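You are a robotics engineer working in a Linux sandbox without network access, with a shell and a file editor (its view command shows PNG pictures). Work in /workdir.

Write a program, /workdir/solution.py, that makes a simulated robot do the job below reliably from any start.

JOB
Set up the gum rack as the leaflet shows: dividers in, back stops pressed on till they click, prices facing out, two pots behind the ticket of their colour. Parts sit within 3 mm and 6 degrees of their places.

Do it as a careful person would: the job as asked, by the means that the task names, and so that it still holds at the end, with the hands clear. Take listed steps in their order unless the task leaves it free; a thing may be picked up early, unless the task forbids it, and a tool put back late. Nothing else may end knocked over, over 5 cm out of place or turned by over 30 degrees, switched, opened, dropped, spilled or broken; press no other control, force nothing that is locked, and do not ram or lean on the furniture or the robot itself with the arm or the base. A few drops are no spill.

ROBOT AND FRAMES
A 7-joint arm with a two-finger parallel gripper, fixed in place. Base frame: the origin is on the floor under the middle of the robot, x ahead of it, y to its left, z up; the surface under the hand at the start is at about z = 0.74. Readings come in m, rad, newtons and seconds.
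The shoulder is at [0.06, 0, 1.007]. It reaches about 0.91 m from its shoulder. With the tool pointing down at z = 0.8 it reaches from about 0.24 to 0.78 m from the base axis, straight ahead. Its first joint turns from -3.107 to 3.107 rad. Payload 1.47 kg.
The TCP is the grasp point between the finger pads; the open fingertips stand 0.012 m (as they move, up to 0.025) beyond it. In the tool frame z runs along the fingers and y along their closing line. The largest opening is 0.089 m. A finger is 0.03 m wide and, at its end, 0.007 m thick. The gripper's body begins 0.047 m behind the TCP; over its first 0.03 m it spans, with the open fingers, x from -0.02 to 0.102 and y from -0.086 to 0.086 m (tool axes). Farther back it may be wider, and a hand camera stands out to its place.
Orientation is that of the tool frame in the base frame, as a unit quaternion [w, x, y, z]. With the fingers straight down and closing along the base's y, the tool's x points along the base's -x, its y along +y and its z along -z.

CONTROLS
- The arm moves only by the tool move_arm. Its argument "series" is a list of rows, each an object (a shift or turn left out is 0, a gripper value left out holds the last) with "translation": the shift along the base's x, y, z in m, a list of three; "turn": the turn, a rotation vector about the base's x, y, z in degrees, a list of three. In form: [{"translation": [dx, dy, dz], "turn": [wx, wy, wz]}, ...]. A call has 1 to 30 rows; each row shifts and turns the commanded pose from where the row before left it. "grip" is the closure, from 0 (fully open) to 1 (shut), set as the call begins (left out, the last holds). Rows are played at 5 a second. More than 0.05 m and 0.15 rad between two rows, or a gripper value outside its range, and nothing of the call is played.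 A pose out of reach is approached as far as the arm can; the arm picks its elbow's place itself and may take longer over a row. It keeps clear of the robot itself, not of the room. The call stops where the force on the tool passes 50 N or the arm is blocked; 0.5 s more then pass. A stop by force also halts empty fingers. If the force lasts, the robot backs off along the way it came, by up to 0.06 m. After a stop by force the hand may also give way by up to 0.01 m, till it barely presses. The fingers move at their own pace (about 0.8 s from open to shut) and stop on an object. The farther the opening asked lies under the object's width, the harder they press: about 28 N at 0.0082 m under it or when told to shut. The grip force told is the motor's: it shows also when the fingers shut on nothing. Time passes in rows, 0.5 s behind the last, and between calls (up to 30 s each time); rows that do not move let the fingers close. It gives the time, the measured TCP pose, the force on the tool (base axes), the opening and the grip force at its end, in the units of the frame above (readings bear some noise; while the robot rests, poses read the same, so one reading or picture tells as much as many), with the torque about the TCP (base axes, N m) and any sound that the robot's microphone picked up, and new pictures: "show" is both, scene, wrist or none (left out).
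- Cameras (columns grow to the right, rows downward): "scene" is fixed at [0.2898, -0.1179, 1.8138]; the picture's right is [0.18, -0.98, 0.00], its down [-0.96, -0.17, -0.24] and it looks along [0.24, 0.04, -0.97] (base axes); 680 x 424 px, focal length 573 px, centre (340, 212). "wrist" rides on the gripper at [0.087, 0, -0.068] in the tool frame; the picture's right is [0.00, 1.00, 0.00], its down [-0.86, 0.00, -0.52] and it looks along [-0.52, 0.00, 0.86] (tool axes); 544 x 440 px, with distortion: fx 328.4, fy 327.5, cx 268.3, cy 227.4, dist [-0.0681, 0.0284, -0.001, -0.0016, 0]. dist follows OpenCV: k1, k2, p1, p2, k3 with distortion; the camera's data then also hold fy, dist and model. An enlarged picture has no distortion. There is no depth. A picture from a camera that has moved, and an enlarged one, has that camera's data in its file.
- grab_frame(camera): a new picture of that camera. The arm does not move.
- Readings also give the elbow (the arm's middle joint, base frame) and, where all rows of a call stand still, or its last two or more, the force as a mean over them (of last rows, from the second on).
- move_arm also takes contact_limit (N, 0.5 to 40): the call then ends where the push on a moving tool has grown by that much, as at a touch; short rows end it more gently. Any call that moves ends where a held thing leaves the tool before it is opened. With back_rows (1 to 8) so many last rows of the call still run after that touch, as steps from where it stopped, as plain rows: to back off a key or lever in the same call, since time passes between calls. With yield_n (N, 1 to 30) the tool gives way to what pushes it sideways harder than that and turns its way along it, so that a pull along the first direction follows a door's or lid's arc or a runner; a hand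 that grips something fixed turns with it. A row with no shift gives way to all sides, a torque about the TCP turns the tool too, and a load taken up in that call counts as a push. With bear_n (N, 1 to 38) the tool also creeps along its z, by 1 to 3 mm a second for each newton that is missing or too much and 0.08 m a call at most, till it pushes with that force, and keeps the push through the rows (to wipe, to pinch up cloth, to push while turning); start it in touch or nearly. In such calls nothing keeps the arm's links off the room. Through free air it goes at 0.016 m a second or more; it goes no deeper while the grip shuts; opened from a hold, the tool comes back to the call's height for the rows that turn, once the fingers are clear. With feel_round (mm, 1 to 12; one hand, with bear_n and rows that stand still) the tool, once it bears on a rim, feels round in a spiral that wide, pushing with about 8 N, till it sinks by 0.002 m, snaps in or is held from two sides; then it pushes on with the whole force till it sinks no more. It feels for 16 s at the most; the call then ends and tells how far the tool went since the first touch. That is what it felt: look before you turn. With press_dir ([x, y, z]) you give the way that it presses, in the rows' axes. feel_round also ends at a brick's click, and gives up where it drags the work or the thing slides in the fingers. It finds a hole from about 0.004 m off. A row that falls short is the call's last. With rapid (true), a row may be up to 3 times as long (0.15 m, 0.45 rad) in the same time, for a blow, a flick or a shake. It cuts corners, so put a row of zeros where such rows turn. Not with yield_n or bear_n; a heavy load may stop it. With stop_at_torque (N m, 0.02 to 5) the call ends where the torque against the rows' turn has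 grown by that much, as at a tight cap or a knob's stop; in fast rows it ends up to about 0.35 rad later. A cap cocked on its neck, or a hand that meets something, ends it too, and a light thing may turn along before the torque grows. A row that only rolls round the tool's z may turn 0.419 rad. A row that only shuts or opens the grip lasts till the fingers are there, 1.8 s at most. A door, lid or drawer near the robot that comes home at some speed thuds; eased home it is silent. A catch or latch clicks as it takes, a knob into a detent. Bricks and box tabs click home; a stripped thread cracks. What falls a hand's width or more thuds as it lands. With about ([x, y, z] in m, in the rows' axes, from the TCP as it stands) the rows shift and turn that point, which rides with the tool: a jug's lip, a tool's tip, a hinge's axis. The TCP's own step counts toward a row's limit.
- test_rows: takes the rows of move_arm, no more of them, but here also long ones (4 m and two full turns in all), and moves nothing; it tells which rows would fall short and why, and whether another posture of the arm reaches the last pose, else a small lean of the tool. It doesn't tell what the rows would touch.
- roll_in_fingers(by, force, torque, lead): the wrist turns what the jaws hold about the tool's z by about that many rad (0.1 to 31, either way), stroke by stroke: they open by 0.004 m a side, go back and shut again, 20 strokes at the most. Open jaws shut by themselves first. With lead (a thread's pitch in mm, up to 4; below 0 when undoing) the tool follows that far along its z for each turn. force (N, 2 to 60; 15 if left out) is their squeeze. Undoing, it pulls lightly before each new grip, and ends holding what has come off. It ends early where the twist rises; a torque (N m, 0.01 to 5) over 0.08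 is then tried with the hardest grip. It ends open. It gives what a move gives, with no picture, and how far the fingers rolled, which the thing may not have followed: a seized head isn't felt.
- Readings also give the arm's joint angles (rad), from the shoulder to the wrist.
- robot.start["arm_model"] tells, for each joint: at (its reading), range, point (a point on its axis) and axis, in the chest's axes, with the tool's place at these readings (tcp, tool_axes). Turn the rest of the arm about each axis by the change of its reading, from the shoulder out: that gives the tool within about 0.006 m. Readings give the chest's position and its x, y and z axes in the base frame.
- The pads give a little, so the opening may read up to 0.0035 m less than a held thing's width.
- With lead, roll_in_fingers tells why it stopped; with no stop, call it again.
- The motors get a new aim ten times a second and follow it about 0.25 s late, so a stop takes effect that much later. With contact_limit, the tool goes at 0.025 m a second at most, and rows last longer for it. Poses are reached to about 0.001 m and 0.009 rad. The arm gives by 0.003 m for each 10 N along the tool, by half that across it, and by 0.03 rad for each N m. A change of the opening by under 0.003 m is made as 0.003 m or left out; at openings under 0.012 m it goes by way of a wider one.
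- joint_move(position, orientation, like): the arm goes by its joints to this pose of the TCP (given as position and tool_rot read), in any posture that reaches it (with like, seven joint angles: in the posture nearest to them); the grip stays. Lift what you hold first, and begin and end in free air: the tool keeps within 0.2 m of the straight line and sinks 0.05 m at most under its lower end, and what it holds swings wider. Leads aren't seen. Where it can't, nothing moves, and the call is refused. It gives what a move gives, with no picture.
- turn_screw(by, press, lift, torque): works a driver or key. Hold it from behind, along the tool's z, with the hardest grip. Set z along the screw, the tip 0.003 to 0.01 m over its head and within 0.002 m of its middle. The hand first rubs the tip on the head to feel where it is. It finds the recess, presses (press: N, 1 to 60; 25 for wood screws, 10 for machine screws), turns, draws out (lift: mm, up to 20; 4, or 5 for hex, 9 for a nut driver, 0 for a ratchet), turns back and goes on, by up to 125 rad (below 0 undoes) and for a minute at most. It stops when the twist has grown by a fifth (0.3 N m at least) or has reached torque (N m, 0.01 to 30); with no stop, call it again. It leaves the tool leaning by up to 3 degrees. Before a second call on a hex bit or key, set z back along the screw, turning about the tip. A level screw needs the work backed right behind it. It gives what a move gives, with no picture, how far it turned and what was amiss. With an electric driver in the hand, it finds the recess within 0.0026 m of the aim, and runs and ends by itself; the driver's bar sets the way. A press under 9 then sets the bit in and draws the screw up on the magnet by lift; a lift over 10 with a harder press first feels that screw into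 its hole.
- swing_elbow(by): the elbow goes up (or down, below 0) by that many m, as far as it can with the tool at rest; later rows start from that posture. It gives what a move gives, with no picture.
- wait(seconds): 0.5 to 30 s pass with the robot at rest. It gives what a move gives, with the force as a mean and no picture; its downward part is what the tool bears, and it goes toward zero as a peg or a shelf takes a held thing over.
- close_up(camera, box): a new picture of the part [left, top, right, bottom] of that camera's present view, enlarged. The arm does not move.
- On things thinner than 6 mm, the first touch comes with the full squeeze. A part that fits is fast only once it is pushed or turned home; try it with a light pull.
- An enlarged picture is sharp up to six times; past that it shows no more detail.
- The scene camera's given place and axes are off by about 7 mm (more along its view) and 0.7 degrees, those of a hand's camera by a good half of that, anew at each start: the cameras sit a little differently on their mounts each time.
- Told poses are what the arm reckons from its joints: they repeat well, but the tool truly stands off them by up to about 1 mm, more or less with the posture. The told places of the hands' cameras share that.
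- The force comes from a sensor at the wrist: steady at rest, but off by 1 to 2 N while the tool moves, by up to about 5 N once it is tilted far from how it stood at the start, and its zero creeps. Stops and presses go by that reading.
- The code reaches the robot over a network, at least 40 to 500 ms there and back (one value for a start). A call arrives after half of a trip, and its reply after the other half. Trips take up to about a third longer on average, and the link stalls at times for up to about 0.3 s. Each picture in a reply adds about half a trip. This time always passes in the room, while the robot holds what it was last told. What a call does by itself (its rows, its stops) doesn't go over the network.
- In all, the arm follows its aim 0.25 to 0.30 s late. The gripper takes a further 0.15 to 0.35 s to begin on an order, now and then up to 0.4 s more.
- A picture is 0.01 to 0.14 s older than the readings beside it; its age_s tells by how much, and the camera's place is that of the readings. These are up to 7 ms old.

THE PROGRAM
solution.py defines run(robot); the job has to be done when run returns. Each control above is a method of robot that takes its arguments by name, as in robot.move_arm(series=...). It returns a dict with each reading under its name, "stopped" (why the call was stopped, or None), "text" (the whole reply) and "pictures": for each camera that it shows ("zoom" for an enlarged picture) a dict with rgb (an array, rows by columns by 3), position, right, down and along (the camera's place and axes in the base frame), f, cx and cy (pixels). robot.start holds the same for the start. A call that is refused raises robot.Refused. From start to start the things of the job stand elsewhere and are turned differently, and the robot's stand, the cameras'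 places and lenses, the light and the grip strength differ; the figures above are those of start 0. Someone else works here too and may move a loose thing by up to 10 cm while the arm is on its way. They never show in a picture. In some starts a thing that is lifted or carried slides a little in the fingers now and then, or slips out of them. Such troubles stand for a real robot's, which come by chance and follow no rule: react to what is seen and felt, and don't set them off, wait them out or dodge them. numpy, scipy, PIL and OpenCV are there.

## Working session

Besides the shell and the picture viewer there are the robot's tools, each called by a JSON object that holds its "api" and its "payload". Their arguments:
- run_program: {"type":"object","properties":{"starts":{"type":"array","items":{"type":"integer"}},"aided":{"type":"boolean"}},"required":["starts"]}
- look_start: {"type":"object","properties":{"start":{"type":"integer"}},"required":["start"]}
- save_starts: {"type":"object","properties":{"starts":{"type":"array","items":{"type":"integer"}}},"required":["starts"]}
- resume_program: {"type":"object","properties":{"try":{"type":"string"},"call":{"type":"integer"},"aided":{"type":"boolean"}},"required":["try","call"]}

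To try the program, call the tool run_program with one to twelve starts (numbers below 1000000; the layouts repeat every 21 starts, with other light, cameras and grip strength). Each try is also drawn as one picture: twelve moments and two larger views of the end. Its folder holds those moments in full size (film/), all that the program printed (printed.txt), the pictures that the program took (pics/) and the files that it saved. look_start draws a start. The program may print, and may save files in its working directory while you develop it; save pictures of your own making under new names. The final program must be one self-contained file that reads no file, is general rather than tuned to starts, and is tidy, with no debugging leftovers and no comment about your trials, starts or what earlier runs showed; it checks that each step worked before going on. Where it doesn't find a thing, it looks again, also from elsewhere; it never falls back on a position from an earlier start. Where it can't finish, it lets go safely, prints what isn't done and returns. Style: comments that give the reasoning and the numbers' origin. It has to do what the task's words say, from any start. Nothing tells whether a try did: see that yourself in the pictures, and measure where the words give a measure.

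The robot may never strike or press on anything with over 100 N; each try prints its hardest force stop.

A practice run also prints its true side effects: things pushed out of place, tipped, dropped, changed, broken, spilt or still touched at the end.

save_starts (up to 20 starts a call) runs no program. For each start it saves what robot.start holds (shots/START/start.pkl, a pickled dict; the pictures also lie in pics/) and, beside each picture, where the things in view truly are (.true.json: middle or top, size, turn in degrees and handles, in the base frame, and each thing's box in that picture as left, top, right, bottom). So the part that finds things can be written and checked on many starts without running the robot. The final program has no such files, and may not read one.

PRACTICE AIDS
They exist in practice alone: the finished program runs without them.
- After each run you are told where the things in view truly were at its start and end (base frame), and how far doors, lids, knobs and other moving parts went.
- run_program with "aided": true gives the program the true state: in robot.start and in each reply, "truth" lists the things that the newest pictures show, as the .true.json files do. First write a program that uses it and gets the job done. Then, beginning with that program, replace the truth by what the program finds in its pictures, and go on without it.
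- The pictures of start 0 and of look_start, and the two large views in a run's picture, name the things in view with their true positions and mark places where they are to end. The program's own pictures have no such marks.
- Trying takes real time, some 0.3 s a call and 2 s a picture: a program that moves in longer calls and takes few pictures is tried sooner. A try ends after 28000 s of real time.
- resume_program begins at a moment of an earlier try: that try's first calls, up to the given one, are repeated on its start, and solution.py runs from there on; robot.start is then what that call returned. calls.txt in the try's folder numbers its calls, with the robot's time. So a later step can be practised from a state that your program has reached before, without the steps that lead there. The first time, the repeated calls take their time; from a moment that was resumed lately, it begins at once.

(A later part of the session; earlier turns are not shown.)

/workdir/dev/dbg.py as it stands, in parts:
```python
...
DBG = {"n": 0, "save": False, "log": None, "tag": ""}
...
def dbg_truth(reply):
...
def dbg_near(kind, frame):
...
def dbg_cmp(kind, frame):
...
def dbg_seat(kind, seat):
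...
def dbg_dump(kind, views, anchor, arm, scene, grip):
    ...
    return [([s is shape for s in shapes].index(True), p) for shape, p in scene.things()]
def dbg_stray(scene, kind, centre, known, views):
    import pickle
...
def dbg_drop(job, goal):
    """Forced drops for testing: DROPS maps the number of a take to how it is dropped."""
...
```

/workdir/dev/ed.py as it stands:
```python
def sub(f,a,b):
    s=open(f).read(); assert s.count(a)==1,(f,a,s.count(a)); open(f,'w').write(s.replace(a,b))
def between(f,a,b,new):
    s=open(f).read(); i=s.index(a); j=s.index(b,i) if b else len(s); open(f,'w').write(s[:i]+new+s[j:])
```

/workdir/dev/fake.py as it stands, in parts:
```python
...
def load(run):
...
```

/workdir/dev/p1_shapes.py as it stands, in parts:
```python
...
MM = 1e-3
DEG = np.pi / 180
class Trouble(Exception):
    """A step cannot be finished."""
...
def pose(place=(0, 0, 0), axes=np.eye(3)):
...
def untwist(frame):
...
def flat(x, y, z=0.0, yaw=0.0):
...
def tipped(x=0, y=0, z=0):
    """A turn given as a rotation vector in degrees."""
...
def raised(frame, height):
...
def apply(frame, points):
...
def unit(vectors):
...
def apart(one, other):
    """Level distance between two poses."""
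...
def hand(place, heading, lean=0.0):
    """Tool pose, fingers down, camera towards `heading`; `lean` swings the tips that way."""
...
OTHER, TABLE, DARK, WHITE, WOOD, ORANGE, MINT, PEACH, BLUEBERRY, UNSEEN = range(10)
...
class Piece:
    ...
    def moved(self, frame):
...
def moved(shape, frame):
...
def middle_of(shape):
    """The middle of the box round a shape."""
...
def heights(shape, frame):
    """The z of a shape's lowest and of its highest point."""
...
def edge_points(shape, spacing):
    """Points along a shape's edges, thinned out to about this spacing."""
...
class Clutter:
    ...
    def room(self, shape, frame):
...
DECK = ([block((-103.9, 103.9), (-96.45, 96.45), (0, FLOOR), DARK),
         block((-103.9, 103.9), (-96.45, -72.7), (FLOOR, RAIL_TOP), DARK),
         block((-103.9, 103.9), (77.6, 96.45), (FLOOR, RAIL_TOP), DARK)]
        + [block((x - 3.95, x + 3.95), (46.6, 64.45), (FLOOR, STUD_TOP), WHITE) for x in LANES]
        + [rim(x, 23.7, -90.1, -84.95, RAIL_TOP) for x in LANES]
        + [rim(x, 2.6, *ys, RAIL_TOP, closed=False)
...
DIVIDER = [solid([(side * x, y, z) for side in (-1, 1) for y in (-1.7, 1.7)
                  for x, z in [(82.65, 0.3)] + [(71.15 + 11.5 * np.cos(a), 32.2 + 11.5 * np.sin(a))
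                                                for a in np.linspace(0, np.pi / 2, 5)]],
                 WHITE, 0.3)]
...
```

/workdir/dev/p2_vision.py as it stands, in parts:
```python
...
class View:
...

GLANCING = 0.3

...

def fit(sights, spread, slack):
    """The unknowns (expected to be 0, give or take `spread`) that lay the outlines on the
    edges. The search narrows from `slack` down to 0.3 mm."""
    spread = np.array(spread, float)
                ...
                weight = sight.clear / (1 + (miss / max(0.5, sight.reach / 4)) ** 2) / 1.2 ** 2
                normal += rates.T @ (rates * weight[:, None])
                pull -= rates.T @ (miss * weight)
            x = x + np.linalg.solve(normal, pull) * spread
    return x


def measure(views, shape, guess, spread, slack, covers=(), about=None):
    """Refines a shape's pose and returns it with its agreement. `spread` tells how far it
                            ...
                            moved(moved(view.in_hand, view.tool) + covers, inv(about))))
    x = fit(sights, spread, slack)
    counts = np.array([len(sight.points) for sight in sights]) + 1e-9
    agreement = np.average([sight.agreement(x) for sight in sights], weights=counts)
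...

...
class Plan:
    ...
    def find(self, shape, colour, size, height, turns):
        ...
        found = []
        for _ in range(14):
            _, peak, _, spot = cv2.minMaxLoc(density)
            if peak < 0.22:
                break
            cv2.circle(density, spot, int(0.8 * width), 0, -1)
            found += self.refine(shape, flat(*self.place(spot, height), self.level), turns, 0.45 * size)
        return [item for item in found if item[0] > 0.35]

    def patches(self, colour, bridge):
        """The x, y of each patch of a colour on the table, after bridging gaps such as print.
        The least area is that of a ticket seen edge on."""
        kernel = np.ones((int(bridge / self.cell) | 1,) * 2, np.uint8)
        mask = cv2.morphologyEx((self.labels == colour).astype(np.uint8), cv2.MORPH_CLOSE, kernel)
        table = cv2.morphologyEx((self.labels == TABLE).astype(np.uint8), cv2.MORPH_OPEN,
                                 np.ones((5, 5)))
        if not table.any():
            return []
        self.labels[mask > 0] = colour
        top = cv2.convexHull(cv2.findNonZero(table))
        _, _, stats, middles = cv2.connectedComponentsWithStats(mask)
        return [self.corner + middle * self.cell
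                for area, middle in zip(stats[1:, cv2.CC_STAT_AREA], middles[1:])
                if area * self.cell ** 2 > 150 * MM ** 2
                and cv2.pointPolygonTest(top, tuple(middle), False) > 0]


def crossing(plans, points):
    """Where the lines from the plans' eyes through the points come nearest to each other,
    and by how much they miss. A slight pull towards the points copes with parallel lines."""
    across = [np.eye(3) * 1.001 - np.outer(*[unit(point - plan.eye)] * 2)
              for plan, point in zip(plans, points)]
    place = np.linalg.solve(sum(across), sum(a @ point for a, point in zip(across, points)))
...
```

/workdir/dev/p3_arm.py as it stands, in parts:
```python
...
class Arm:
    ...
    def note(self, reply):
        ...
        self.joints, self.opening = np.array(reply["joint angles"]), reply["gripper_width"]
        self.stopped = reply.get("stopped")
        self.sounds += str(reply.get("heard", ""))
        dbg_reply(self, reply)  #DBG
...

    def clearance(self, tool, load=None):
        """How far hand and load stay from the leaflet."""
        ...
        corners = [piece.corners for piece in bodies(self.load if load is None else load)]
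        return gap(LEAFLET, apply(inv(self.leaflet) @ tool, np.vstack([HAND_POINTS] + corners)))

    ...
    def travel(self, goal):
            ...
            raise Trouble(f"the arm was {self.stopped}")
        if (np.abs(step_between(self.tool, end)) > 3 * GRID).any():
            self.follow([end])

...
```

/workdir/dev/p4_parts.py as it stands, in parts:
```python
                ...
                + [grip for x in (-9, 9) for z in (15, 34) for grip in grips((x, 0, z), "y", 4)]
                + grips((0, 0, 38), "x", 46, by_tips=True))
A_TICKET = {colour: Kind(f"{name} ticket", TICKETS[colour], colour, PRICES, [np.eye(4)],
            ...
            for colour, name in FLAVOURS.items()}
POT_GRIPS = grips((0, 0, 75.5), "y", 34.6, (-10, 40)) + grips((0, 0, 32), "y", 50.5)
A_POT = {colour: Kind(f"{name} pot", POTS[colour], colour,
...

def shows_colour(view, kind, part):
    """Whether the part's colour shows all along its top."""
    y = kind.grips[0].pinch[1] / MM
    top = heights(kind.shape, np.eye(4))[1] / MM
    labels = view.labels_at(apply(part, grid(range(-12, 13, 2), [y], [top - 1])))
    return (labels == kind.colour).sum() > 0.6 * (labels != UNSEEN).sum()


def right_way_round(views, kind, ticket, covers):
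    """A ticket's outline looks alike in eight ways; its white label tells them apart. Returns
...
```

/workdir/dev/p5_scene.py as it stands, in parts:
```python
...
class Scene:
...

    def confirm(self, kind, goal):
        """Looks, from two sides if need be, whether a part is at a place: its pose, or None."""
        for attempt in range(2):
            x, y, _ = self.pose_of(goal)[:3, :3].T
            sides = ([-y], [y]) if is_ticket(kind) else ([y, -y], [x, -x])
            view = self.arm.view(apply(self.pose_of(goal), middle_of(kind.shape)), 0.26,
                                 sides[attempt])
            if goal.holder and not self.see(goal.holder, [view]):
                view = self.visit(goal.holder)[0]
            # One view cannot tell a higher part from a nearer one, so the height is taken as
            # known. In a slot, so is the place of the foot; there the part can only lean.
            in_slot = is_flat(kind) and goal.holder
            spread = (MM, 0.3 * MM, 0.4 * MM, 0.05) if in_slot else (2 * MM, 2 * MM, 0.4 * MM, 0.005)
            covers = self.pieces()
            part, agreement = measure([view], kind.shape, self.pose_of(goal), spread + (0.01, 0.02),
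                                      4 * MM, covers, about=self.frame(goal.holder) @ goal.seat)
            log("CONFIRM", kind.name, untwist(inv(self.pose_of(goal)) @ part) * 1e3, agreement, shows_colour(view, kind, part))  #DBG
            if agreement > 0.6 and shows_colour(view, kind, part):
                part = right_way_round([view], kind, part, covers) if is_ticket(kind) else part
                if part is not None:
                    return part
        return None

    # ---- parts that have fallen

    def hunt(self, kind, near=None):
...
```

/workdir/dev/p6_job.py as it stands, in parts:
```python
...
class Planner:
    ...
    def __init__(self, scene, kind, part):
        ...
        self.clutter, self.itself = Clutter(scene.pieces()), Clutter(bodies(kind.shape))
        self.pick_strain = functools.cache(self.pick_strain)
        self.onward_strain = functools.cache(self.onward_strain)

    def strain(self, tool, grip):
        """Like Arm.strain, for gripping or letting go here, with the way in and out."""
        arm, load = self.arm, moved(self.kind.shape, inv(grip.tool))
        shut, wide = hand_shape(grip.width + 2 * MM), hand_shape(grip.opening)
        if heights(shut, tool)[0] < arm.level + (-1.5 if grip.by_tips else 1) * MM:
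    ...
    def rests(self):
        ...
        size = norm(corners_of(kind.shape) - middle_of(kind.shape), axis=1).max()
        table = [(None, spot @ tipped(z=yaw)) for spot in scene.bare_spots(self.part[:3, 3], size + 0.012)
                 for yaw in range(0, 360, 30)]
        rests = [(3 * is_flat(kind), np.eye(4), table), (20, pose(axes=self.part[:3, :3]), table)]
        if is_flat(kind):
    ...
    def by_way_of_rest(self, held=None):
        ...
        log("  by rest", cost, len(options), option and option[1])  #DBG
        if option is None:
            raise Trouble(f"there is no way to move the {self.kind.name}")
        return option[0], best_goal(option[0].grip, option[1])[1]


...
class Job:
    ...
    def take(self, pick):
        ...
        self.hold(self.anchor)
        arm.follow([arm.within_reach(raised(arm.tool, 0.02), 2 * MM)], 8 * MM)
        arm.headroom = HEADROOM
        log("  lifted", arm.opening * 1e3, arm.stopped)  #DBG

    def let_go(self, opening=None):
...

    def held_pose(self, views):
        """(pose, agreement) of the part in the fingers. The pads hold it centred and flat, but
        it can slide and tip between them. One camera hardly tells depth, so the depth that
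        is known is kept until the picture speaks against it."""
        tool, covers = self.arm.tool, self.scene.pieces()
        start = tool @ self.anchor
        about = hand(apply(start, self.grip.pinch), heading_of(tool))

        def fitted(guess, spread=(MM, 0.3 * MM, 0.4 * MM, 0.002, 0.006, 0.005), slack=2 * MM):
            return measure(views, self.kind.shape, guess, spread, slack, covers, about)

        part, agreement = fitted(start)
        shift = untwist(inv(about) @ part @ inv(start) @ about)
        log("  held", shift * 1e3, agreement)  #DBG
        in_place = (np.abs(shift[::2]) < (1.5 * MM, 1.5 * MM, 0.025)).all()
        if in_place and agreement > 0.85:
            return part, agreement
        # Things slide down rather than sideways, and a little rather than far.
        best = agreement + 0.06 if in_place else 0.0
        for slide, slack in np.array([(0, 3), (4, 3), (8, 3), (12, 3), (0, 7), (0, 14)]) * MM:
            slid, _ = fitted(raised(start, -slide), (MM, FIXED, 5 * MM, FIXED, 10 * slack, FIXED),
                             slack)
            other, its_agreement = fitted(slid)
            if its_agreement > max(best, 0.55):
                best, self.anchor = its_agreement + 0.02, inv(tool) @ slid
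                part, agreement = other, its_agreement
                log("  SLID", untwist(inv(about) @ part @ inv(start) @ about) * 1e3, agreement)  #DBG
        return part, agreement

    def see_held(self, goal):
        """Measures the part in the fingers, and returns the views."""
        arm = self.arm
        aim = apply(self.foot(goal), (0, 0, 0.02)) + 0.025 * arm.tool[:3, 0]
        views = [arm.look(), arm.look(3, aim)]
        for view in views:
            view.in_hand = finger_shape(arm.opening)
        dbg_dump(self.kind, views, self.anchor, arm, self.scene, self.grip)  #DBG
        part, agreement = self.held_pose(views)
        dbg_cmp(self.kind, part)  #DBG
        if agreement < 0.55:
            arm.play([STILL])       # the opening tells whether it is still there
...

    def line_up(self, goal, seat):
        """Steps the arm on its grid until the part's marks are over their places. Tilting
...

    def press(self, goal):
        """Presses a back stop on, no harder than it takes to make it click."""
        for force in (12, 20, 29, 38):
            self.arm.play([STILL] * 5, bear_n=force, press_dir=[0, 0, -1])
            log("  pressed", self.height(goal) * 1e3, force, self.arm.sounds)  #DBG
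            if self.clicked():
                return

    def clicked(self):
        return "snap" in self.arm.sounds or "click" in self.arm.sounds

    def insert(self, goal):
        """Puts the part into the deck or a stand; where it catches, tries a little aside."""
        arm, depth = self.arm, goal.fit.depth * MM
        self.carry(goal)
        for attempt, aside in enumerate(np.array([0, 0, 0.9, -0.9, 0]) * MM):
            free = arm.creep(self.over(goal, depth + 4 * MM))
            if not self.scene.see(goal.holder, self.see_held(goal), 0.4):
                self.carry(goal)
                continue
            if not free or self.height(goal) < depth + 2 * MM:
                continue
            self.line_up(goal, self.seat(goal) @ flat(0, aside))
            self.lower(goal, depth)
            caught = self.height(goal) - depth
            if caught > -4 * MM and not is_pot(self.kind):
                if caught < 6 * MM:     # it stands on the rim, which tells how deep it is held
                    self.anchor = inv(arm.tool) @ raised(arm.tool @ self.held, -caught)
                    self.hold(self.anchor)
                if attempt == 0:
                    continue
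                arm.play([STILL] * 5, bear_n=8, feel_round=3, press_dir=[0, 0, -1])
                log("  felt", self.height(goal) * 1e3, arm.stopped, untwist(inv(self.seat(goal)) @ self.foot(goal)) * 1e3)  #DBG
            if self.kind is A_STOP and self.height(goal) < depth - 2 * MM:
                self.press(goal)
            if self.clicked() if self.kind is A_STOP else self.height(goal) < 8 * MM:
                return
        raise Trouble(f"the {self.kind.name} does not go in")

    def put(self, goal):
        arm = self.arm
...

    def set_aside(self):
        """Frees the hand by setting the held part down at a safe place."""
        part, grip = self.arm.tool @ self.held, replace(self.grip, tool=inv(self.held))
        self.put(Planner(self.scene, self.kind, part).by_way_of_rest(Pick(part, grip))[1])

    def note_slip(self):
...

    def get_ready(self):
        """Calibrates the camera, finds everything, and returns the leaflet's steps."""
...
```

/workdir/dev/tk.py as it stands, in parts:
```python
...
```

```bash
cd /workdir && sed -i 's/^GLANCING = 0.3/GLANCING = 0.45/' dev/p2_vision.py && awk '/^take mint ticket/{p=1} /^take mint pot/{p=0} p' runs/013_start52/log.txt | grep "^take\|  hover\|  held\|SLID\|  deck\|  down\|felt\|truth-\|^DONE" | sed 's/stopped in row [0-9]*: [^[]*//' | cut -c1-130 | head -75
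```

```text
take mint ticket <625.3 304.6 749.8|-0.6 0.5 -90.8> grip <-0.0 -0.0 49.7|0.0 180.0 0.0> 4.00 0.00 lean 0.69
  hover <625.9 304.9 749.9|-0.3 0.3 -90.6> [-0.30 0.61 0.03 5.99 -0.06 3.71] 0.90
    truth-est [-0.07 -0.08 0.13] -91.00 -90.60 0
  held [0.73 0.01 -0.40 0.14 -0.94 0.07] 0.91
    truth-est [0.54 0.38 -0.37] -105.00 -104.80 1
  deck <429.3 -80.5 740.1|-0.0 0.0 -104.8> 0.86
  held [0.74 0.00 -0.38 0.46 -1.16 -0.12] 0.95
    truth-est [0.81 0.39 -0.54] -105.00 -104.80 0
  deck <430.0 -79.1 740.5|0.0 0.0 -104.5> 0.73
  down 10.71 [0.13 0.22 10.71 6.34 -7.99 -4.27]
  held [1.24 0.01 -0.20 -0.01 -0.94 0.06] 0.99
    truth-est [1.08 0.44 -2.33] -104.00 -104.20 0
  deck <430.2 -79.1 740.5|0.0 0.0 -104.4> 0.72
  down 13.83 [-0.52 0.57 13.83 -5.26 -7.52 2.02]
  felt 0.80 [-1.32 -0.15 0.80 -4.04 -5.94 -16.75]
  deck <430.2 -79.8 739.4|-0.0 0.1 -104.9> 0.81
DONE mint ticket [-0.14 0.02 -0.03 31.88 0.79 2.04]
    truth-seat [0.91 -1.34 -0.30] -105.00 -105.00 1
  deck <625.6 305.7 740.2|-0.0 -0.0 89.5> 0.97
take peach ticket <674.3 305.1 750.1|0.2 -0.2 -90.5> grip <-0.0 -0.0 49.7|0.0 180.0 0.0> 4.00 0.00 lean 0.26
  hover <674.0 304.7 750.1|-0.4 0.3 -90.7> [0.46 -0.21 0.01 -12.48 -0.02 -3.98] 0.97
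    truth-est [-0.29 -0.24 -0.13] -91.00 -90.70 0
  held [0.50 0.00 -0.38 0.11 -1.24 0.10] 0.93
    truth-est [0.44 0.15 -0.51] -104.00 -104.50 0
  deck <429.4 -79.6 740.1|0.0 -0.0 -104.6> 0.90
  held [2.25 0.01 -0.12 0.67 0.93 0.08] 0.93
  SLID [2.39 0.02 -4.00 0.47 12.02 0.16] 0.97
    truth-est [2.69 0.46 -3.49] -105.00 -105.00 0
  deck <429.8 -79.7 740.8|-0.0 0.0 -104.5> 0.92
  down 16.20 [0.19 0.31 16.20 -2.03 -16.43 -0.81]
  held [0.22 -0.00 -0.07 -0.25 -0.04 0.11] 0.99
    truth-est [2.44 0.26 -0.56] -104.00 -104.60 1
  deck <429.7 -79.7 740.6|-0.0 0.0 -104.6> 0.90
  down 13.63 [0.11 0.24 13.63 -10.06 2.50 4.59]
  felt -1.08 [-2.97 -1.10 -1.08 -2.34 9.18 -1.32]
  deck <429.6 -80.3 739.4|-0.0 0.0 -104.7> 0.81
DONE peach ticket [0.31 -0.02 0.00 77.97 1.88 1.05]
    truth-seat [1.01 -1.26 -0.30] -105.00 -105.00 5
  deck <626.2 304.5 740.0|-0.0 -0.0 89.3> 1.00
take blueberry ticket <577.5 305.1 749.9|-0.6 0.6 -90.8> grip <-0.0 -0.0 49.7|0.0 180.0 0.0> 4.00 0.00 lean 0.77
  hover <577.5 305.2 749.9|-0.6 0.6 -91.0> [-0.10 -0.05 0.02 -0.47 0.02 -2.41] 0.92
    truth-est [-0.77 0.20 0.08] -91.00 -91.00 0
  held [0.19 -0.02 -0.19 -0.07 -0.76 -0.24] 0.96
    truth-est [0.42 0.27 0.49] -104.00 -104.20 0
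  deck <429.4 -79.4 740.0|-0.0 0.0 -104.6> 0.84
  held [1.83 0.01 -0.16 0.53 0.02 0.07] 0.94
  SLID [2.44 0.03 -3.05 0.65 -4.61 0.26] 0.96
    truth-est [1.80 0.22 -2.27] -105.00 -104.70 0
  deck <429.4 -79.2 740.9|-0.0 0.0 -104.7> 0.85
  down 13.60 [-0.97 0.47 13.60 3.57 4.43 2.32]
  held [0.62 0.01 -0.04 -0.70 0.48 0.39] 0.98
    truth-est [2.15 0.51 -2.21] -105.00 -104.70 0
  deck <429.3 -79.4 740.8|-0.0 0.0 -104.5> 0.73
  down 14.70 [-0.06 0.32 14.70 8.56 4.10 3.79]
  felt -1.42 [-1.85 0.32 -1.42 2.07 -1.00 -1.82]
  deck <430.0 -80.4 739.4|-0.1 0.1 -104.3> 0.86
DONE blueberry ticket [0.73 0.02 0.01 20.78 -0.09 -2.93]
    truth-seat [-0.94 -0.34 -0.30] -105.00 -104.00 0
```

```bash
cd /workdir && awk '/^DONE peach ticket/&&!q{p=1;q=1} /^take mint pot/{p=0} p' runs/013_start49/log.txt | grep -v "^      t\|   fit\|attitude\|  line\|  cand" | sed 's/stopped in row [0-9]*: [^[]*//' | cut -c1-170 | head -60
```

```text
DONE peach ticket [-0.42 0.00 0.06 -47.70 -1.17 -3.48]
    truth-seat [-0.57 1.17 -0.30] -25.00 -25.00 4
  visit ticket stand  1.09
  slot mint ticket <607.6 246.6 748.6|1.2 1.5 100.2> 0.64 False
  slot peach ticket <607.6 246.6 748.6|1.2 1.5 100.2> 0.64 False
  slot blueberry ticket <607.6 246.6 748.6|1.2 1.5 100.2> 0.64 False
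  slot mint ticket <560.9 238.0 748.6|1.1 1.3 100.7> 0.18 False
  slot peach ticket <560.9 238.0 748.6|1.1 1.3 100.7> 0.18 False
  slot blueberry ticket <560.9 238.0 748.6|1.1 1.3 100.7> 0.18 False
  slot mint ticket <513.5 229.0 748.5|-0.0 -0.0 100.7> 1.00 False
  slot peach ticket <513.5 229.0 748.5|-0.0 -0.0 100.7> 1.00 False
  slot blueberry ticket <513.5 229.0 748.5|-0.0 -0.0 100.7> 1.00 True
  deck <563.5 238.7 739.1|0.0 -0.0 100.6> 0.94
CONFIRM blueberry ticket [0.00 0.06 -0.06 -63.64 -0.81 -0.63] 1.00 True
  ways [0.19 0.78 0.51 0.50 0.76 0.71 0.71 0.71]
  seated? 470.06 176.35
  direct inf
  visit divider stand  1.07
  slot divider <610.7 55.0 749.4|4.0 -0.0 0.4> 0.68 False
  slot divider <611.1 89.8 749.4|-5.7 -0.1 0.3> 0.75 False
  slot divider <609.8 124.0 749.4|-0.5 -0.0 0.4> 0.73 False
  slot divider <610.5 158.2 749.4|4.3 -0.0 0.7> 0.78 False
  by rest 10.51 2112 4
take blueberry ticket <513.1 229.3 797.0|-136.2 113.2 -3.6> grip <-21.9 0.0 10.3|0.0 70.0 -0.0> 4.00 0.00 lean 69.99
  hover <513.7 227.6 797.0|-138.5 114.2 -0.5> [1.77 -0.23 -0.06 -53.50 -0.52 -7.90] 0.88
    truth-est [-1.46 0.62 -0.98] -79.00 -79.00 0
  at grasp [0.34 0.02 -0.37 3.72 1.13 -2.09] [0.99 1.04 -0.15 1.32 -0.73 1.71 2.49]
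  gripped 4.00
  lifted 4.00 None
put divider stand <633.4 158.1 772.4|127.1 0.5 -127.0> lean 19.95
  held [0.05 -0.14 0.04 0.46 -0.04 -0.62] 1.00
    truth-est [-1.54 -0.23 -1.28] 78.00 70.10 90
  deck <609.9 107.2 739.4|0.0 0.0 0.4> 1.00
  held [0.13 -0.14 0.05 0.10 0.08 -0.53] 1.00
    truth-est [-1.05 -0.16 -1.30] 79.00 58.70 90
  deck <609.8 107.1 739.3|0.0 -0.0 0.5> 1.00
  down -0.65 [-0.63 0.13 -0.65 -1.68 -1.06 0.94]
  deck <609.5 107.0 739.7|0.1 0.0 0.5> 1.00
CONFIRM blueberry ticket [0.17 -0.19 -1.92 0.40 -5.43 8.11] 1.00 False
  deck <609.8 105.8 739.6|-0.0 -0.0 0.4> 0.90
CONFIRM blueberry ticket [0.17 -0.47 -1.91 -6.99 -4.05 12.70] 1.00 False
HUNT blueberry ticket None
HUNT blueberry ticket 0.28
HUNT blueberry ticket -0.28 [607.16 181.36]
  settled <611.2 166.5 748.2|-0.0 -0.0 -178.4> 0.28 0.68 748.17
  ways [0.45 0.84 0.55 0.51 0.42 0.37 0.37 0.37]
FOUND blueberry ticket <610.7 157.7 795.2|-162.6 -1.6 -0.8>
    truth-est [0.05 6.34 -2.74] -89.00 1.00 90
  seated? 406.79 162.61
  direct inf
  visit divider stand  1.40
  slot divider <609.9 55.1 749.8|4.2 0.0 0.4> 0.68 False
  slot divider <611.0 90.1 749.8|-5.2 -0.0 0.4> 0.75 False
  slot divider <609.6 124.1 749.8|-0.1 -0.0 0.5> 0.72 False
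  slot divider <609.0 158.3 749.8|-0.4 -0.0 0.6> 0.26 False
  by rest 15.09 2040 3
take blueberry ticket <610.7 157.7 795.2|-162.6 -1.6 -0.8> grip <14.8 0.0 2.6|0.0 -25.0 -0.0> 4.00 0.00 lean 29.53
  hover <609.4 158.2 795.3|-162.6 -0.7 -0.9> [-1.24 -0.52 0.01 -0.21 3.13 10.19] 0.55
    truth-est [1.29 6.84 -2.74] -89.00 0.40 90
TROUBLE the blueberry ticket is not where it was
```

```bash
cd /workdir && grep -B1 "held \[2.25 0.01\|held \[0.50 0.00 -0.38" runs/013_start52/log.txt | grep fit; grep -B1 "^CONFIRM blueberry ticket" runs/013_start49/log.txt | grep fit | head -3
```

```text
   fit 330 [0.50 0.00 -0.38 0.11 -1.24 0.10] agree 0.93 [69, 67]
   fit 332 [2.25 0.01 -0.12 0.67 0.93 0.08] agree 0.93 [65, 65]
   fit 542 [0.00 0.06 -0.06 -63.64 -0.81 -0.63] agree 1.00 [79]
   fit 566 [-1.80 -0.01 -0.04 8.11 -5.43 -0.40] agree 1.00 [78]
   fit 568 [-1.82 -0.01 -0.07 12.70 -4.05 6.99] agree 1.00 [78]
```

```bash
cd /workdir && python3 - <<'E'
import cv2,numpy as np
r='runs/013_start52/'; a=cv2.imread(r+'fit330.jpg'); b=cv2.imread(r+'fit332.jpg')
r='runs/013_start49/'; c=[cv2.resize(cv2.imread(r+f'fit{n}.jpg')[100:260,190:350],(362,362),interpolation=cv2.INTER_CUBIC) for n in (542,566,568)]
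c=np.hstack(c); c=cv2.copyMakeBorder(c,0,0,0,a.shape[1]-c.shape[1],0)
cv2.imwrite('/tmp/m.jpg',np.vstack([a,b,c]))
E
```

```text
(no output)
```

View /tmp/m.jpg

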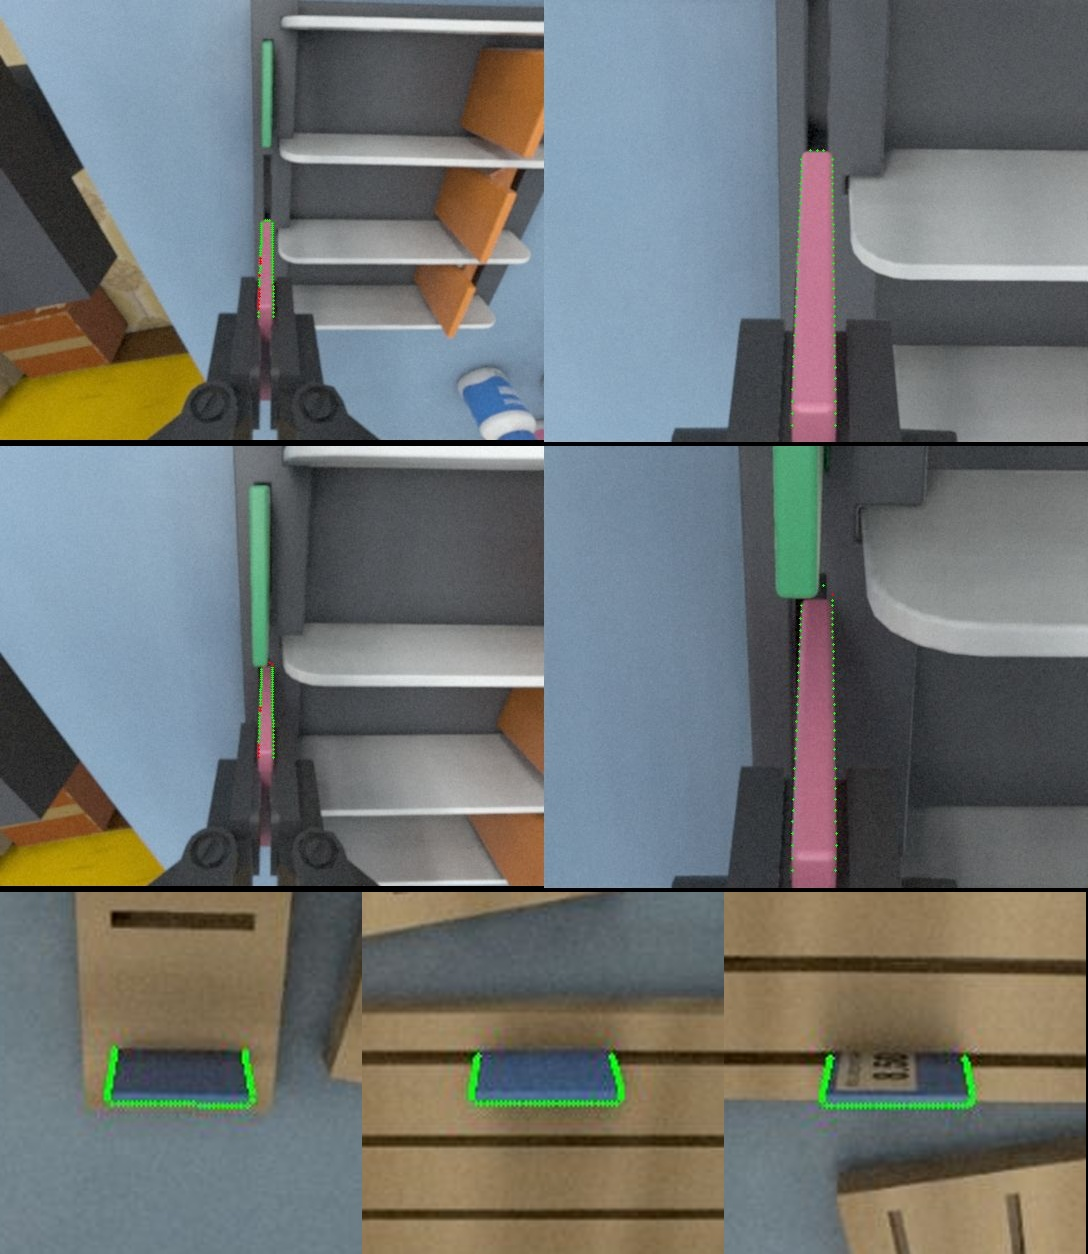

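```bash
cd /workdir/dev && export OMP_NUM_THREADS=1 OPENBLAS_NUM_THREADS=1 && python3 - <<'E'
from ed import *
sub('p2_vision.py','''def fit(sights, spread, slack):
    """The unknowns (expected to be 0, give or take `spread`) that lay the outlines on the
    edges. The search narrows from `slack` down to 0.3 mm."""''','''def fit(sights, spread, slack, swell=0.0):
    """The unknowns (expected to be 0, give or take `spread`) that lay the outlines on the
    edges. The search narrows from `slack` down to 0.3 mm. An outline may show wider or
    narrower all round by about `swell`, which would otherwise be taken for depth."""''')
sub('p2_vision.py','''                normal += rates.T @ (rates * weight[:, None])
                pull -= rates.T @ (miss * weight)
''','''                share = weight / (weight.sum() + 1 / ((swell * sight.scale) ** 2 + 1e-12))
                weighted = (rates - share @ rates).T * weight
                normal += weighted @ rates
                pull -= weighted @ miss
''')
sub('p2_vision.py','''    x = fit(sights, spread, slack)
    counts''','''    x = fit(sights, spread, slack, SWELL)
    counts''')
sub('p2_vision.py','GLANCING = 0.45\n','GLANCING = 0.45\nSWELL = 0.1 * MM\n')
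E
cat > t7.py <<'E'
exec(open('/workdir/dev/tk.py').read())
import sys,collections
log=lambda *a:None
KINDS={k.name:k for k in [A_DIVIDER,A_STOP,*A_TICKET.values(),*A_POT.values()]}
shapes = [DECK, DIVIDER, BACK_STOP, DIVIDER_STAND, TICKET_STAND, *TICKETS.values(), *POTS.values()]
R=collections.defaultdict(list)
for f in sorted(glob.glob('../runs/013_start*/held*.pkl')):
    d=pickle.load(open(f,'rb')); kind=job.kind=KINDS[d['name']]
    views=[View(dict(p,rgb=cv2.imdecode(p['rgb'],1)),d['tool'],d['w'],d['mount'],g) for p,g in zip(d['pics'],d['gain'])]
    DBG['truth']=d['truth']; arm.tool=d['tool']
    job.scene.things=lambda:[(shapes[i],p) for i,p in d.get('things',[])]
    job.grip=types.SimpleNamespace(pinch=d['pinch'])
    start=d['tool']@d['anchor']; r0=dbg_near(kind,start)
    if r0 is None or norm(r0[0])>15: continue
    low=start[2,3]<0.83
    R[kind.name.split()[-1],'anchor',low].append(np.r_[r0[0],0,0])
    for SWELL in np.array(eval(sys.argv[1]))*MM:
        job.anchor=d['anchor']
        p,a=job.held_pose(views); r=dbg_near(kind,p)
        R[kind.name.split()[-1],'%.2f'%(SWELL/MM),low].append(np.r_[r[0],a,job.anchor is not d['anchor']])
for k in sorted(R):
    v=np.array(R[k]); print(*k,len(v),'med',np.median(v,0)[:4],'sd',v.std(0)[:3],'slid',int(v[:,4].sum()))
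E
python3 t7.py '(0,0.05)' > o1.txt & python3 t7.py '(0.1,0.2)' > o2.txt; wait; cat o1.txt o2.txt | sort -u | sort -k1,1 -k3,3 -s
```

```text
divider 0.00 False 44 med [ 0.28 -0.09  0.19  1.  ] sd [0.45 0.65 1.52] slid 0
divider 0.05 False 44 med [ 0.29 -0.08  0.33  1.  ] sd [0.46 0.64 1.61] slid 0
divider 0.10 False 44 med [ 0.28 -0.08  0.4   1.  ] sd [0.46 0.63 1.63] slid 0
divider 0.20 False 44 med [ 0.29 -0.08  0.43  1.  ] sd [0.47 0.62 1.64] slid 0
divider anchor False 44 med [ 0.31 -0.11  0.44  0.  ] sd [0.54 0.6  1.65] slid 0
divider 0.00 True 44 med [ 0.36 -0.05  0.21  1.  ] sd [0.5  0.62 1.55] slid 0
divider 0.05 True 44 med [ 0.33 -0.05  0.34  1.  ] sd [0.51 0.62 1.64] slid 0
divider 0.10 True 44 med [ 0.31 -0.04  0.38  1.  ] sd [0.52 0.6  1.68] slid 0
divider 0.20 True 44 med [ 0.32 -0.04  0.4   1.  ] sd [0.52 0.6  1.69] slid 0
divider anchor True 44 med [ 0.42 -0.09  0.41  0.  ] sd [0.63 0.59 1.7 ] slid 0
pot 0.00 False 51 med [ 0.21 -0.17  0.68  0.9 ] sd [0.69 0.62 0.65] slid 3
pot 0.05 False 51 med [ 0.13 -0.16  0.78  0.9 ] sd [0.75 0.62 0.62] slid 3
pot 0.10 False 51 med [ 0.04 -0.16  0.93  0.89] sd [0.82 0.62 0.61] slid 6
pot 0.20 False 51 med [ 0.08 -0.16  1.11  0.88] sd [0.93 0.62 0.57] slid 6
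pot anchor False 51 med [ 0.19 -0.17  1.23  0.  ] sd [0.64 0.6  0.72] slid 0
pot 0.00 True 51 med [ 0.15 -0.03  0.69  0.92] sd [0.63 0.7  0.53] slid 1
pot 0.05 True 51 med [ 0.18 -0.02  0.76  0.92] sd [0.69 0.7  0.52] slid 1
pot 0.10 True 51 med [0.17 0.01 0.93 0.9 ] sd [0.79 0.7  0.51] slid 4
pot 0.20 True 51 med [0.19 0.   1.11 0.89] sd [0.89 0.69 0.55] slid 7
pot anchor True 51 med [ 0.15 -0.01  1.3   0.  ] sd [0.66 0.68 0.56] slid 0
stop 0.00 False 23 med [0.08 0.27 0.95 0.96] sd [0.5  0.5  0.41] slid 2
stop 0.05 False 23 med [0.04 0.26 0.93 0.96] sd [0.52 0.5  0.4 ] slid 2
stop 0.10 False 23 med [0.03 0.26 0.93 0.96] sd [0.52 0.5  0.4 ] slid 2
stop 0.20 False 23 med [0.03 0.26 0.96 0.96] sd [0.52 0.5  0.4 ] slid 2
stop anchor False 23 med [0.12 0.31 0.9  0.  ] sd [0.61 0.49 1.37] slid 0
stop 0.00 True 21 med [-0.09  0.25  0.73  0.94] sd [0.41 0.43 0.54] slid 0
stop 0.05 True 21 med [-0.1   0.23  0.82  0.95] sd [0.41 0.43 0.52] slid 0
stop 0.10 True 21 med [-0.11  0.21  0.85  0.95] sd [0.4  0.43 0.52] slid 0
stop 0.20 True 21 med [-0.11  0.21  0.86  0.95] sd [0.4  0.43 0.52] slid 0
stop anchor True 21 med [0.09 0.26 1.04 0.  ] sd [0.54 0.44 0.58] slid 0
ticket 0.00 False 31 med [0.17 0.27 0.7  0.94] sd [0.52 0.5  0.69] slid 0
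ticket 0.05 False 31 med [0.15 0.26 0.66 0.94] sd [0.57 0.49 0.82] slid 2
ticket 0.10 False 31 med [0.13 0.25 0.78 0.93] sd [0.54 0.5  0.75] slid 1
ticket 0.20 False 31 med [0.12 0.25 0.79 0.92] sd [0.53 0.5  0.68] slid 0
ticket anchor False 31 med [0.1  0.27 0.85 0.  ] sd [0.55 0.5  0.71] slid 0
ticket 0.00 True 36 med [0.22 0.14 0.64 0.99] sd [0.99 0.41 1.38] slid 3
ticket 0.05 True 36 med [0.24 0.14 0.73 0.98] sd [0.73 0.41 1.03] slid 1
ticket 0.10 True 36 med [0.29 0.14 0.78 0.98] sd [0.71 0.4  0.99] slid 0
ticket 0.20 True 36 med [0.31 0.15 0.8  0.98] sd [0.71 0.4  0.99] slid 0
ticket anchor True 36 med [0.06 0.16 0.85 0.  ] sd [0.7  0.41 1.02] slid 0
```

```bash
cd /workdir/dev && export OMP_NUM_THREADS=1 OPENBLAS_NUM_THREADS=1 && python3 - <<'E'
from ed import *
# ---- vision
sub('p2_vision.py','SWELL = 0.1 * MM\n','')
sub('p2_vision.py','slack, covers=(), about=None):','slack, covers=(), about=None, swell=0.0):')
sub('p2_vision.py','fit(sights, spread, slack, SWELL)','fit(sights, spread, slack, swell)')
# ---- arm
sub('p3_arm.py','''        self.stopped = reply.get("stopped")
''','''        self.force, self.stopped = np.array(reply["contact_force"]), reply.get("stopped")
''')
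sub('p3_arm.py','''        if (np.abs(step_between(self.tool, end)) > 3 * GRID).any():
''','''        if abs(self.joints[2]) > 0.5:       # the elbow has wandered down to one side
            with contextlib.suppress(self.robot.Refused):
                self.note(self.robot.swing_elbow(by=0.3))
        if (np.abs(step_between(self.tool, end)) > 3 * GRID).any():
''')
# ---- parts
between('p4_parts.py','def shows_colour(','def right_way_round','''def shows_colour(view, kind, part):
    """Whether the part's colour shows on its top, which is never in the shade."""
    points = apply(part, edge_points(kind.shape, MM))
    top = points[points[:, 2] > points[:, 2].max() - 3 * MM]
    labels = view.labels_at((top + top.mean(axis=0)) / 2)
    return (labels == kind.colour).sum() > 0.6 * (labels != UNSEEN).sum()


''')
sub('p4_parts.py','''                + grips((0, 0, 38), "x", 46, by_tips=True))''','''                + grips((0, 0, 38), "x", 46, by_tips=True) + grips((0, 0, 24), "z", 48, by_tips=True))''')
sub('p4_parts.py','''POT_GRIPS = grips((0, 0, 75.5), "y", 34.6, (-10, 40)) + grips((0, 0, 32), "y", 50.5)''',
'''POT_GRIPS = (grips((0, 0, 75.5), "y", 34.6, (-10, 40)) + grips((0, 0, 32), "y", 50.5)
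             + grips((0, 0, 40.2), "z", 80.4))''')
# ---- scene
between('p5_scene.py','    def confirm(self, kind, goal):','    # ---- parts that have fallen','''    def confirm(self, kind, goal):
        """Looks, from two sides if need be, whether a part is at a place: its pose, or None.
        A ticket is always seen from both, since a back in the shade can pass for a label."""
        views = []
        for side in (-1, 1):
            x, y, _ = self.pose_of(goal)[:3, :3].T
            sides = [side * y] if is_ticket(kind) else [y, -y] if side < 0 else [x, -x]
            views.append(self.arm.view(apply(self.pose_of(goal), middle_of(kind.shape)), 0.26, sides))
            if goal.holder and not self.see(goal.holder, views[-1:]):
                views = [self.visit(goal.holder)[0]]
            if is_ticket(kind) and side < 0:
                continue
            # One view cannot tell a higher part from a nearer one, so the height is taken as
            # known. In a slot, so is the place of the foot; there the part can only lean.
            in_slot = is_flat(kind) and goal.holder
            spread = (MM, 0.3 * MM, 0.4 * MM, 0.05) if in_slot else (2 * MM, 2 * MM, 0.4 * MM, 0.005)
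            covers = self.pieces()
            part, agreement = measure(views, kind.shape, self.pose_of(goal), spread + (0.01, 0.02),
                                      4 * MM, covers, about=self.frame(goal.holder) @ goal.seat)
            log("CONFIRM", kind.name, untwist(inv(self.pose_of(goal)) @ part) * 1e3, agreement, any(shows_colour(view, kind, part) for view in views))  #DBG
            if agreement > 0.6 and any(shows_colour(view, kind, part) for view in views):
                return right_way_round(views, kind, part, covers) if is_ticket(kind) else part
        return None

''')
# ---- job
sub('p6_job.py','''        arm.follow([arm.within_reach(raised(arm.tool, 0.02), 2 * MM)], 8 * MM)
        arm.headroom = HEADROOM
        log("  lifted", arm.opening * 1e3, arm.stopped)  #DBG
''','''        self.lift()
        arm.headroom = HEADROOM

    def lift(self):
        """Draws the part out gently, lest the deck or a stand come up with it. A touch is
        also reported where a push ends, so only a pull counts."""
        arm = self.arm
        goal = arm.within_reach(raised(arm.tool, 0.02), 2 * MM)
        for _ in range(4):
            free = arm.creep(goal)
            log("  lifted", arm.opening * 1e3, arm.stopped, arm.force)  #DBG
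            if free:
                return
            if arm.force[2] < -TOUCH:
                break
        self.let_go()
        raise Trouble(f"the {self.kind.name} is stuck")
''')
between('p6_job.py','    def held_pose(self, views):','    def line_up(self','''    def held_pose(self, views):
        """(pose, agreement) of the part in the fingers. The pads hold it centred and flat, but
        it can slide and tip between them. One camera hardly tells depth, so the depth that
        is known is kept until the picture speaks against it."""
        kind, tool, covers = self.kind, self.arm.tool, self.scene.pieces()
        start = tool @ self.anchor
        about = pose(apply(start, self.grip.pinch), hand((0, 0, 0), heading_of(tool))[:3, :3])

        def fitted(guess, spread=(MM, 0.3 * MM, 0.4 * MM, 0.002, 0.006, 0.005), slack=2 * MM):
            return measure(views, kind.shape, guess, spread, slack, covers, about,
                           swell=0.15 * MM * is_flat(kind))

        part, agreement = fitted(start)
        shift = untwist(inv(about) @ part @ inv(start) @ about)
        log("  held", shift * 1e3, agreement)  #DBG
        in_place = (np.abs(shift[::2]) < (1.5 * MM, 1.5 * MM, 0.025)).all()
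        if in_place and agreement > 0.85:
            return part, agreement
        # Things slide down rather than sideways, and slide or tip a little rather than far.
        best = agreement + 0.06 if in_place else 0.0
        changes = [(slide, 0) for slide in (0, 4, 8, 12, 16)]
        changes += [(4, side * tip) for tip in range(6, 91, 6) for side in (-1, 1)]
        for slide, tip in changes:
            if tip and best > 0.75:
                break
            guess = about @ flat(0, 0, slide * MM) @ tipped(y=tip) @ inv(about) @ start
            slid, _ = fitted(guess, (MM, FIXED, 5 * MM, FIXED, 0.04, FIXED), (4 if tip else 3) * MM)
            other, its_agreement = fitted(slid)
            if its_agreement > max(best, 0.7 if tip else 0.55):
                best, self.anchor = its_agreement + 0.02, inv(tool) @ slid
                part, agreement = other, its_agreement
                log("  SLID", untwist(inv(about) @ part @ inv(start) @ about) * 1e3, agreement)  #DBG
        return part, agreement

    def see_held(self, goal):
        """Measures the part in the fingers. Returns the views, or None if it is not made out."""
        arm = self.arm
        aim = apply(self.foot(goal), (0, 0, 0.02)) + 0.025 * arm.tool[:3, 0]
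        views = [arm.look(), arm.look(3, aim)]
        for view in views:
            view.in_hand = finger_shape(arm.opening)
        dbg_dump(self.kind, views, self.anchor, arm, self.scene, self.grip)  #DBG
        part, agreement = self.held_pose(views)
        dbg_cmp(self.kind, part)  #DBG
        if agreement < 0.55:
            arm.play([STILL])       # the opening tells whether it is still there
            return None
        self.hold(inv(arm.tool) @ part)
        for view in views:
            view.in_hand += arm.load
        return views

    def carry(self, goal):
        """Carries the part high over its goal, following the holder if that has been moved."""
        for _ in range(4):
            planned = self.over(goal, 0)
            self.arm.travel(planned)
            views = self.see_held(goal)
            if norm(step_between(planned, self.over(goal, 0))[3:]) > 12 * DEG:
                raise Trouble(f"the {self.kind.name} has tipped in the fingers")
            if goal.holder is None:
                return
            if views is None:
                raise Trouble(f"the {self.kind.name} cannot be made out in the fingers")
            if not self.scene.see(goal.holder, views[:1]):
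                log("DECK MOVED?")  #DBG
                self.scene.visit(goal.holder)
            elif apart(planned, self.over(goal, 0)) < 8 * MM:
                return
        raise Trouble(f"the {goal.holder.name} cannot be made out under the hand")

''')
between('p6_job.py','    def press(self, goal):','    def set_aside(self):','''    def press(self, goal):
        """Presses a back stop on, no harder than it takes to make it click. The arm gives
        outwards by a third of what it gives upwards, so for a straight push it aims inwards."""
        arm = self.arm
        way = unit(arm.drawn_in(pose((*arm.tool[:2, 3], -1)), 0.3)[:3, 3] - (*arm.tool[:2, 3], 0))
        for force in (12, 20, 28, 34, 38, 38):
            arm.play([STILL] * 5, bear_n=force, press_dir=way.tolist())
            log("  pressed", self.height(goal) * 1e3, force, arm.sounds)  #DBG
            if self.clicked():
                return

    def clicked(self):
        return self.kind is A_STOP and "snap" in self.arm.sounds

    def insert(self, goal):
        """Puts the part into the deck or a stand. Where it catches it is measured afresh,
        and then felt in."""
        arm, depth = self.arm, goal.fit.depth * MM
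        for attempt, aside in enumerate(np.array([0, 0, 0.9, -0.9, 0]) * MM):
            self.carry(goal)
            free = arm.creep(self.over(goal, depth + 4 * MM))
            views = self.see_held(goal)
            if (free and views and self.scene.see(goal.holder, views, 0.4)
                    and self.height(goal) > depth + 2 * MM):
                self.line_up(goal, self.seat(goal) @ flat(0, aside))
                self.lower(goal, depth)
                caught = self.height(goal) - depth
                if caught > -4 * MM and not is_pot(self.kind):
                    if caught < 6 * MM:     # it stands on the rim, which tells how deep it is held
                        self.anchor = inv(arm.tool) @ raised(arm.tool @ self.held, -caught)
                        self.hold(self.anchor)
                    if attempt:
                        arm.play([STILL] * 5, bear_n=8, feel_round=3, press_dir=[0, 0, -1])
                        log("  felt", self.height(goal) * 1e3, arm.stopped, untwist(inv(self.seat(goal)) @ self.foot(goal)) * 1e3)  #DBG
                if self.kind is A_STOP:
                    if self.height(goal) < depth - 2 * MM:
                        self.press(goal)
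                elif self.height(goal) < 8 * MM:
                    return
            if self.clicked():
                return
            self.lift()
        raise Trouble(f"the {self.kind.name} does not go in")

    def put(self, goal):
        arm = self.arm
        log("put", goal.holder and goal.holder.name, self.scene.pose_of(goal), "lean", lean_of(self.over(goal, 0)) / DEG)  #DBG
        self.traces = [goal] + self.traces[-1:]
        if goal.holder is None:
            self.carry(goal)
            if not arm.creep(self.over(goal, 0.02)):
                self.lift()
                raise Trouble("the table is not bare there")
            self.see_held(goal)
            arm.creep(self.over(goal, 0.012))
            self.lower(goal, 0.012)
            dbg_shot(arm, "rest")  #DBG
        else:
            self.insert(goal)
        self.traces, self.last = [goal], arm.tool @ self.held
        arm.headroom = max(HEADROOM, heights(self.kind.shape, self.last)[1] - arm.level + 0.012)
        self.let_go()

    def drag(self, tool, shift):
        """Draws a part out into the open, with the shut fingertips pressed lightly on it."""
        arm = self.arm
        log("DRAG", self.kind.name, tool, shift * 1e3)  #DBG
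        arm.grip(0)
        arm.travel(tool)
        self.approach(raised(tool, 0.015))
        self.traces, self.last = [], pose(shift) @ self.last
        if not arm.creep(raised(tool, -0.015), 2 * MM):
            count = int(norm(shift) / (4 * MM))
            arm.play([np.r_[shift / count, 0, 0, 0]] * count, bear_n=3, press_dir=[0, 0, -1])
        dbg_shot(arm, "drag")  #DBG
        arm.follow([raised(arm.tool, 0.01)], 3 * MM)
        arm.follow([arm.aloft(arm.tool)])
        arm.grip(FULL_OPENING)

''')
sub('p6_job.py','''        self.put(Planner(self.scene, self.kind, part).by_way_of_rest(Pick(part, grip))[1])
''','''        _, goal = Planner(self.scene, self.kind, part).by_way_of_rest(Pick(part, grip))
        if goal is None:
            raise Trouble(f"there is no place to set the {self.kind.name} down")
        self.put(goal)
''')
sub('p6_job.py','''        if option is None:
            raise Trouble(f"there is no way to move the {self.kind.name}")
        return option[0], best_goal(option[0].grip, option[1])[1]
''','''        return (option[0], best_goal(option[0].grip, option[1])[1]) if option else (None, None)

    def way_out(self):
        """(tool, shift) for dragging a part that is too hemmed in or too far to be gripped."""
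        arm, shape, part = self.arm, self.kind.shape, self.part
        middle, points = apply(part, middle_of(shape)), apply(part, edge_points(shape, 2 * MM))
        spans = norm(points[:, :2] - middle[:2], axis=1)
        tip = (*middle[:2], points[spans < max(0.025, spans.min() + MM), 2].max())
        options = []
        for angle, length in itertools.product(ALL_ROUND, (0.04, 0.08)):
            shift = length * np.array([np.cos(angle), np.sin(angle), 0])
            rooms = [min(self.clutter.room(shape, place), arm.clearance(place, shape, hand=False))
                     for place in (pose(shift * t) @ part for t in np.linspace(0, 1, 9))]
            if min(rooms) > min(rooms[0], 3 * MM) - MM:
                onward = min((apart(pose(middle + shift), spot) for spot in self.bare), default=1)
                options += [(shortfall(rooms[-1], 0.04) + 8 * onward + lean + 0.1 * abs(turn),
                             (hand(tip, arm.azimuth(tip) + turn, lean) @ flat(0, 0, -finger_reach(0)), shift))
                            for turn in np.arange(-90, 91, 30) * DEG for lean in np.arange(0, 46, 15) * DEG]
        touch = Grip(np.eye(4), np.zeros(3), 0.0, 0.0, False, True)
        _, option = easiest(options, lambda option: sum(
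            self.strain(raised(pose(option[1] * t) @ option[0], 0.008), touch, []) for t in (0, 0.5, 1)) / 3)
        if option is None:
            raise Trouble(f"there is no way to move the {self.kind.name}")
        return option
''')
sub('p6_job.py','''    def strain(self, tool, grip):
        """Like Arm.strain, for gripping or letting go here, with the way in and out."""
        arm, load = self.arm, moved(self.kind.shape, inv(grip.tool))
''','''    def strain(self, tool, grip, load=None):
        """Like Arm.strain, for gripping or letting go here, with the way in and out."""
        arm, load = self.arm, moved(self.kind.shape, inv(grip.tool)) if load is None else load
''')
sub('p6_job.py','''        table = [(None, spot @ tipped(z=yaw)) for spot in scene.bare_spots(self.part[:3, 3], size + 0.012)
                 for yaw in range(0, 360, 30)]
''','''        self.bare = scene.bare_spots(self.part[:3, 3], size + 0.012)
        table = [(None, spot @ tipped(z=yaw)) for spot in self.bare for yaw in range(0, 360, 30)]
''')
sub('p6_job.py','''        self.pick_strain = functools.cache(self.pick_strain)
''','''        self.bare = []
        self.pick_strain = functools.cache(self.pick_strain)
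''')
sub('p3_arm.py','''    def clearance(self, tool, load=None):''','''    def clearance(self, tool, load=None, hand=True):''')
sub('p3_arm.py','np.vstack([HAND_POINTS] + corners)','np.vstack([HAND_POINTS] * hand + corners)')
between('p6_job.py','''        for _ in range(14):
            try:
                if self.grip:''','    def get_ready(self):','''        for _ in range(14):
            try:
                if self.grip and self.clicked():
                    self.let_go()
                if self.grip:
                    self.set_aside()
                part = scene.pose_of(goal) if self.clicked() else self.find()
                if self.clicked() if kind is A_STOP else self.is_seated(part, goal):
                    scene.inside[THE_DECK].append((kind.shape, inv(scene.frame(THE_DECK)) @ part))
                    log("DONE", kind.name, untwist(inv(self.seat(goal)) @ part) * 1e3)  #DBG
                    dbg_seat(kind, goal.seat)  #DBG
                    return
                planner = Planner(scene, kind, part)
                pick, target = planner.straight_in(goal), goal
                if pick is None:
                    pick, target = planner.by_way_of_rest()
                if pick is None:
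                    self.last = part
                    self.drag(*planner.way_out())
                    continue
                self.take(pick)
                dbg_drop(self, goal)  #DBG
                self.put(target)
            except Slipped:
                self.note_slip()
            except (Trouble, arm.robot.Refused) as trouble:
                log("TROUBLE", trouble)  #DBG
                reason = trouble
        raise Trouble(reason)

''')
sub('dbg.py','def dbg_stray(','''def dbg_shot(arm, tag):
    DBG["shot"] = DBG.get("shot", 0) + 1
    r = arm.robot.grab_frame(camera="wrist"); dbg_truth(r)
    log("  SHOT", tag, DBG["shot"], [(t["name"], t["centre"], t["yaw"], t.get("tilt")) for t in DBG["truth"] if norm(np.array(t["centre"]) - arm.tool[:3, 3]) < 0.07])
    cv2.imwrite(f"shot{DBG['shot']:03d}.jpg", r["pictures"]["wrist"]["rgb"][:, :, ::-1])
def dbg_stray(''')
E
python3 build.py; grep -n "joint_move\|move_arm\|grab" ../runs/013_start43/calls.txt | awk '$0 ~ /79[0-9]\.|80[01]\./' | head -8 | cut -c1-150; head -3 ../runs/013_start43/calls.txt | cut -c1-150
```

```text
2185 lines
456:456 801.4 s move_arm
1 3.6 s joint_move
2 5.4 s move_arm
3 6.5 s move_arm
```

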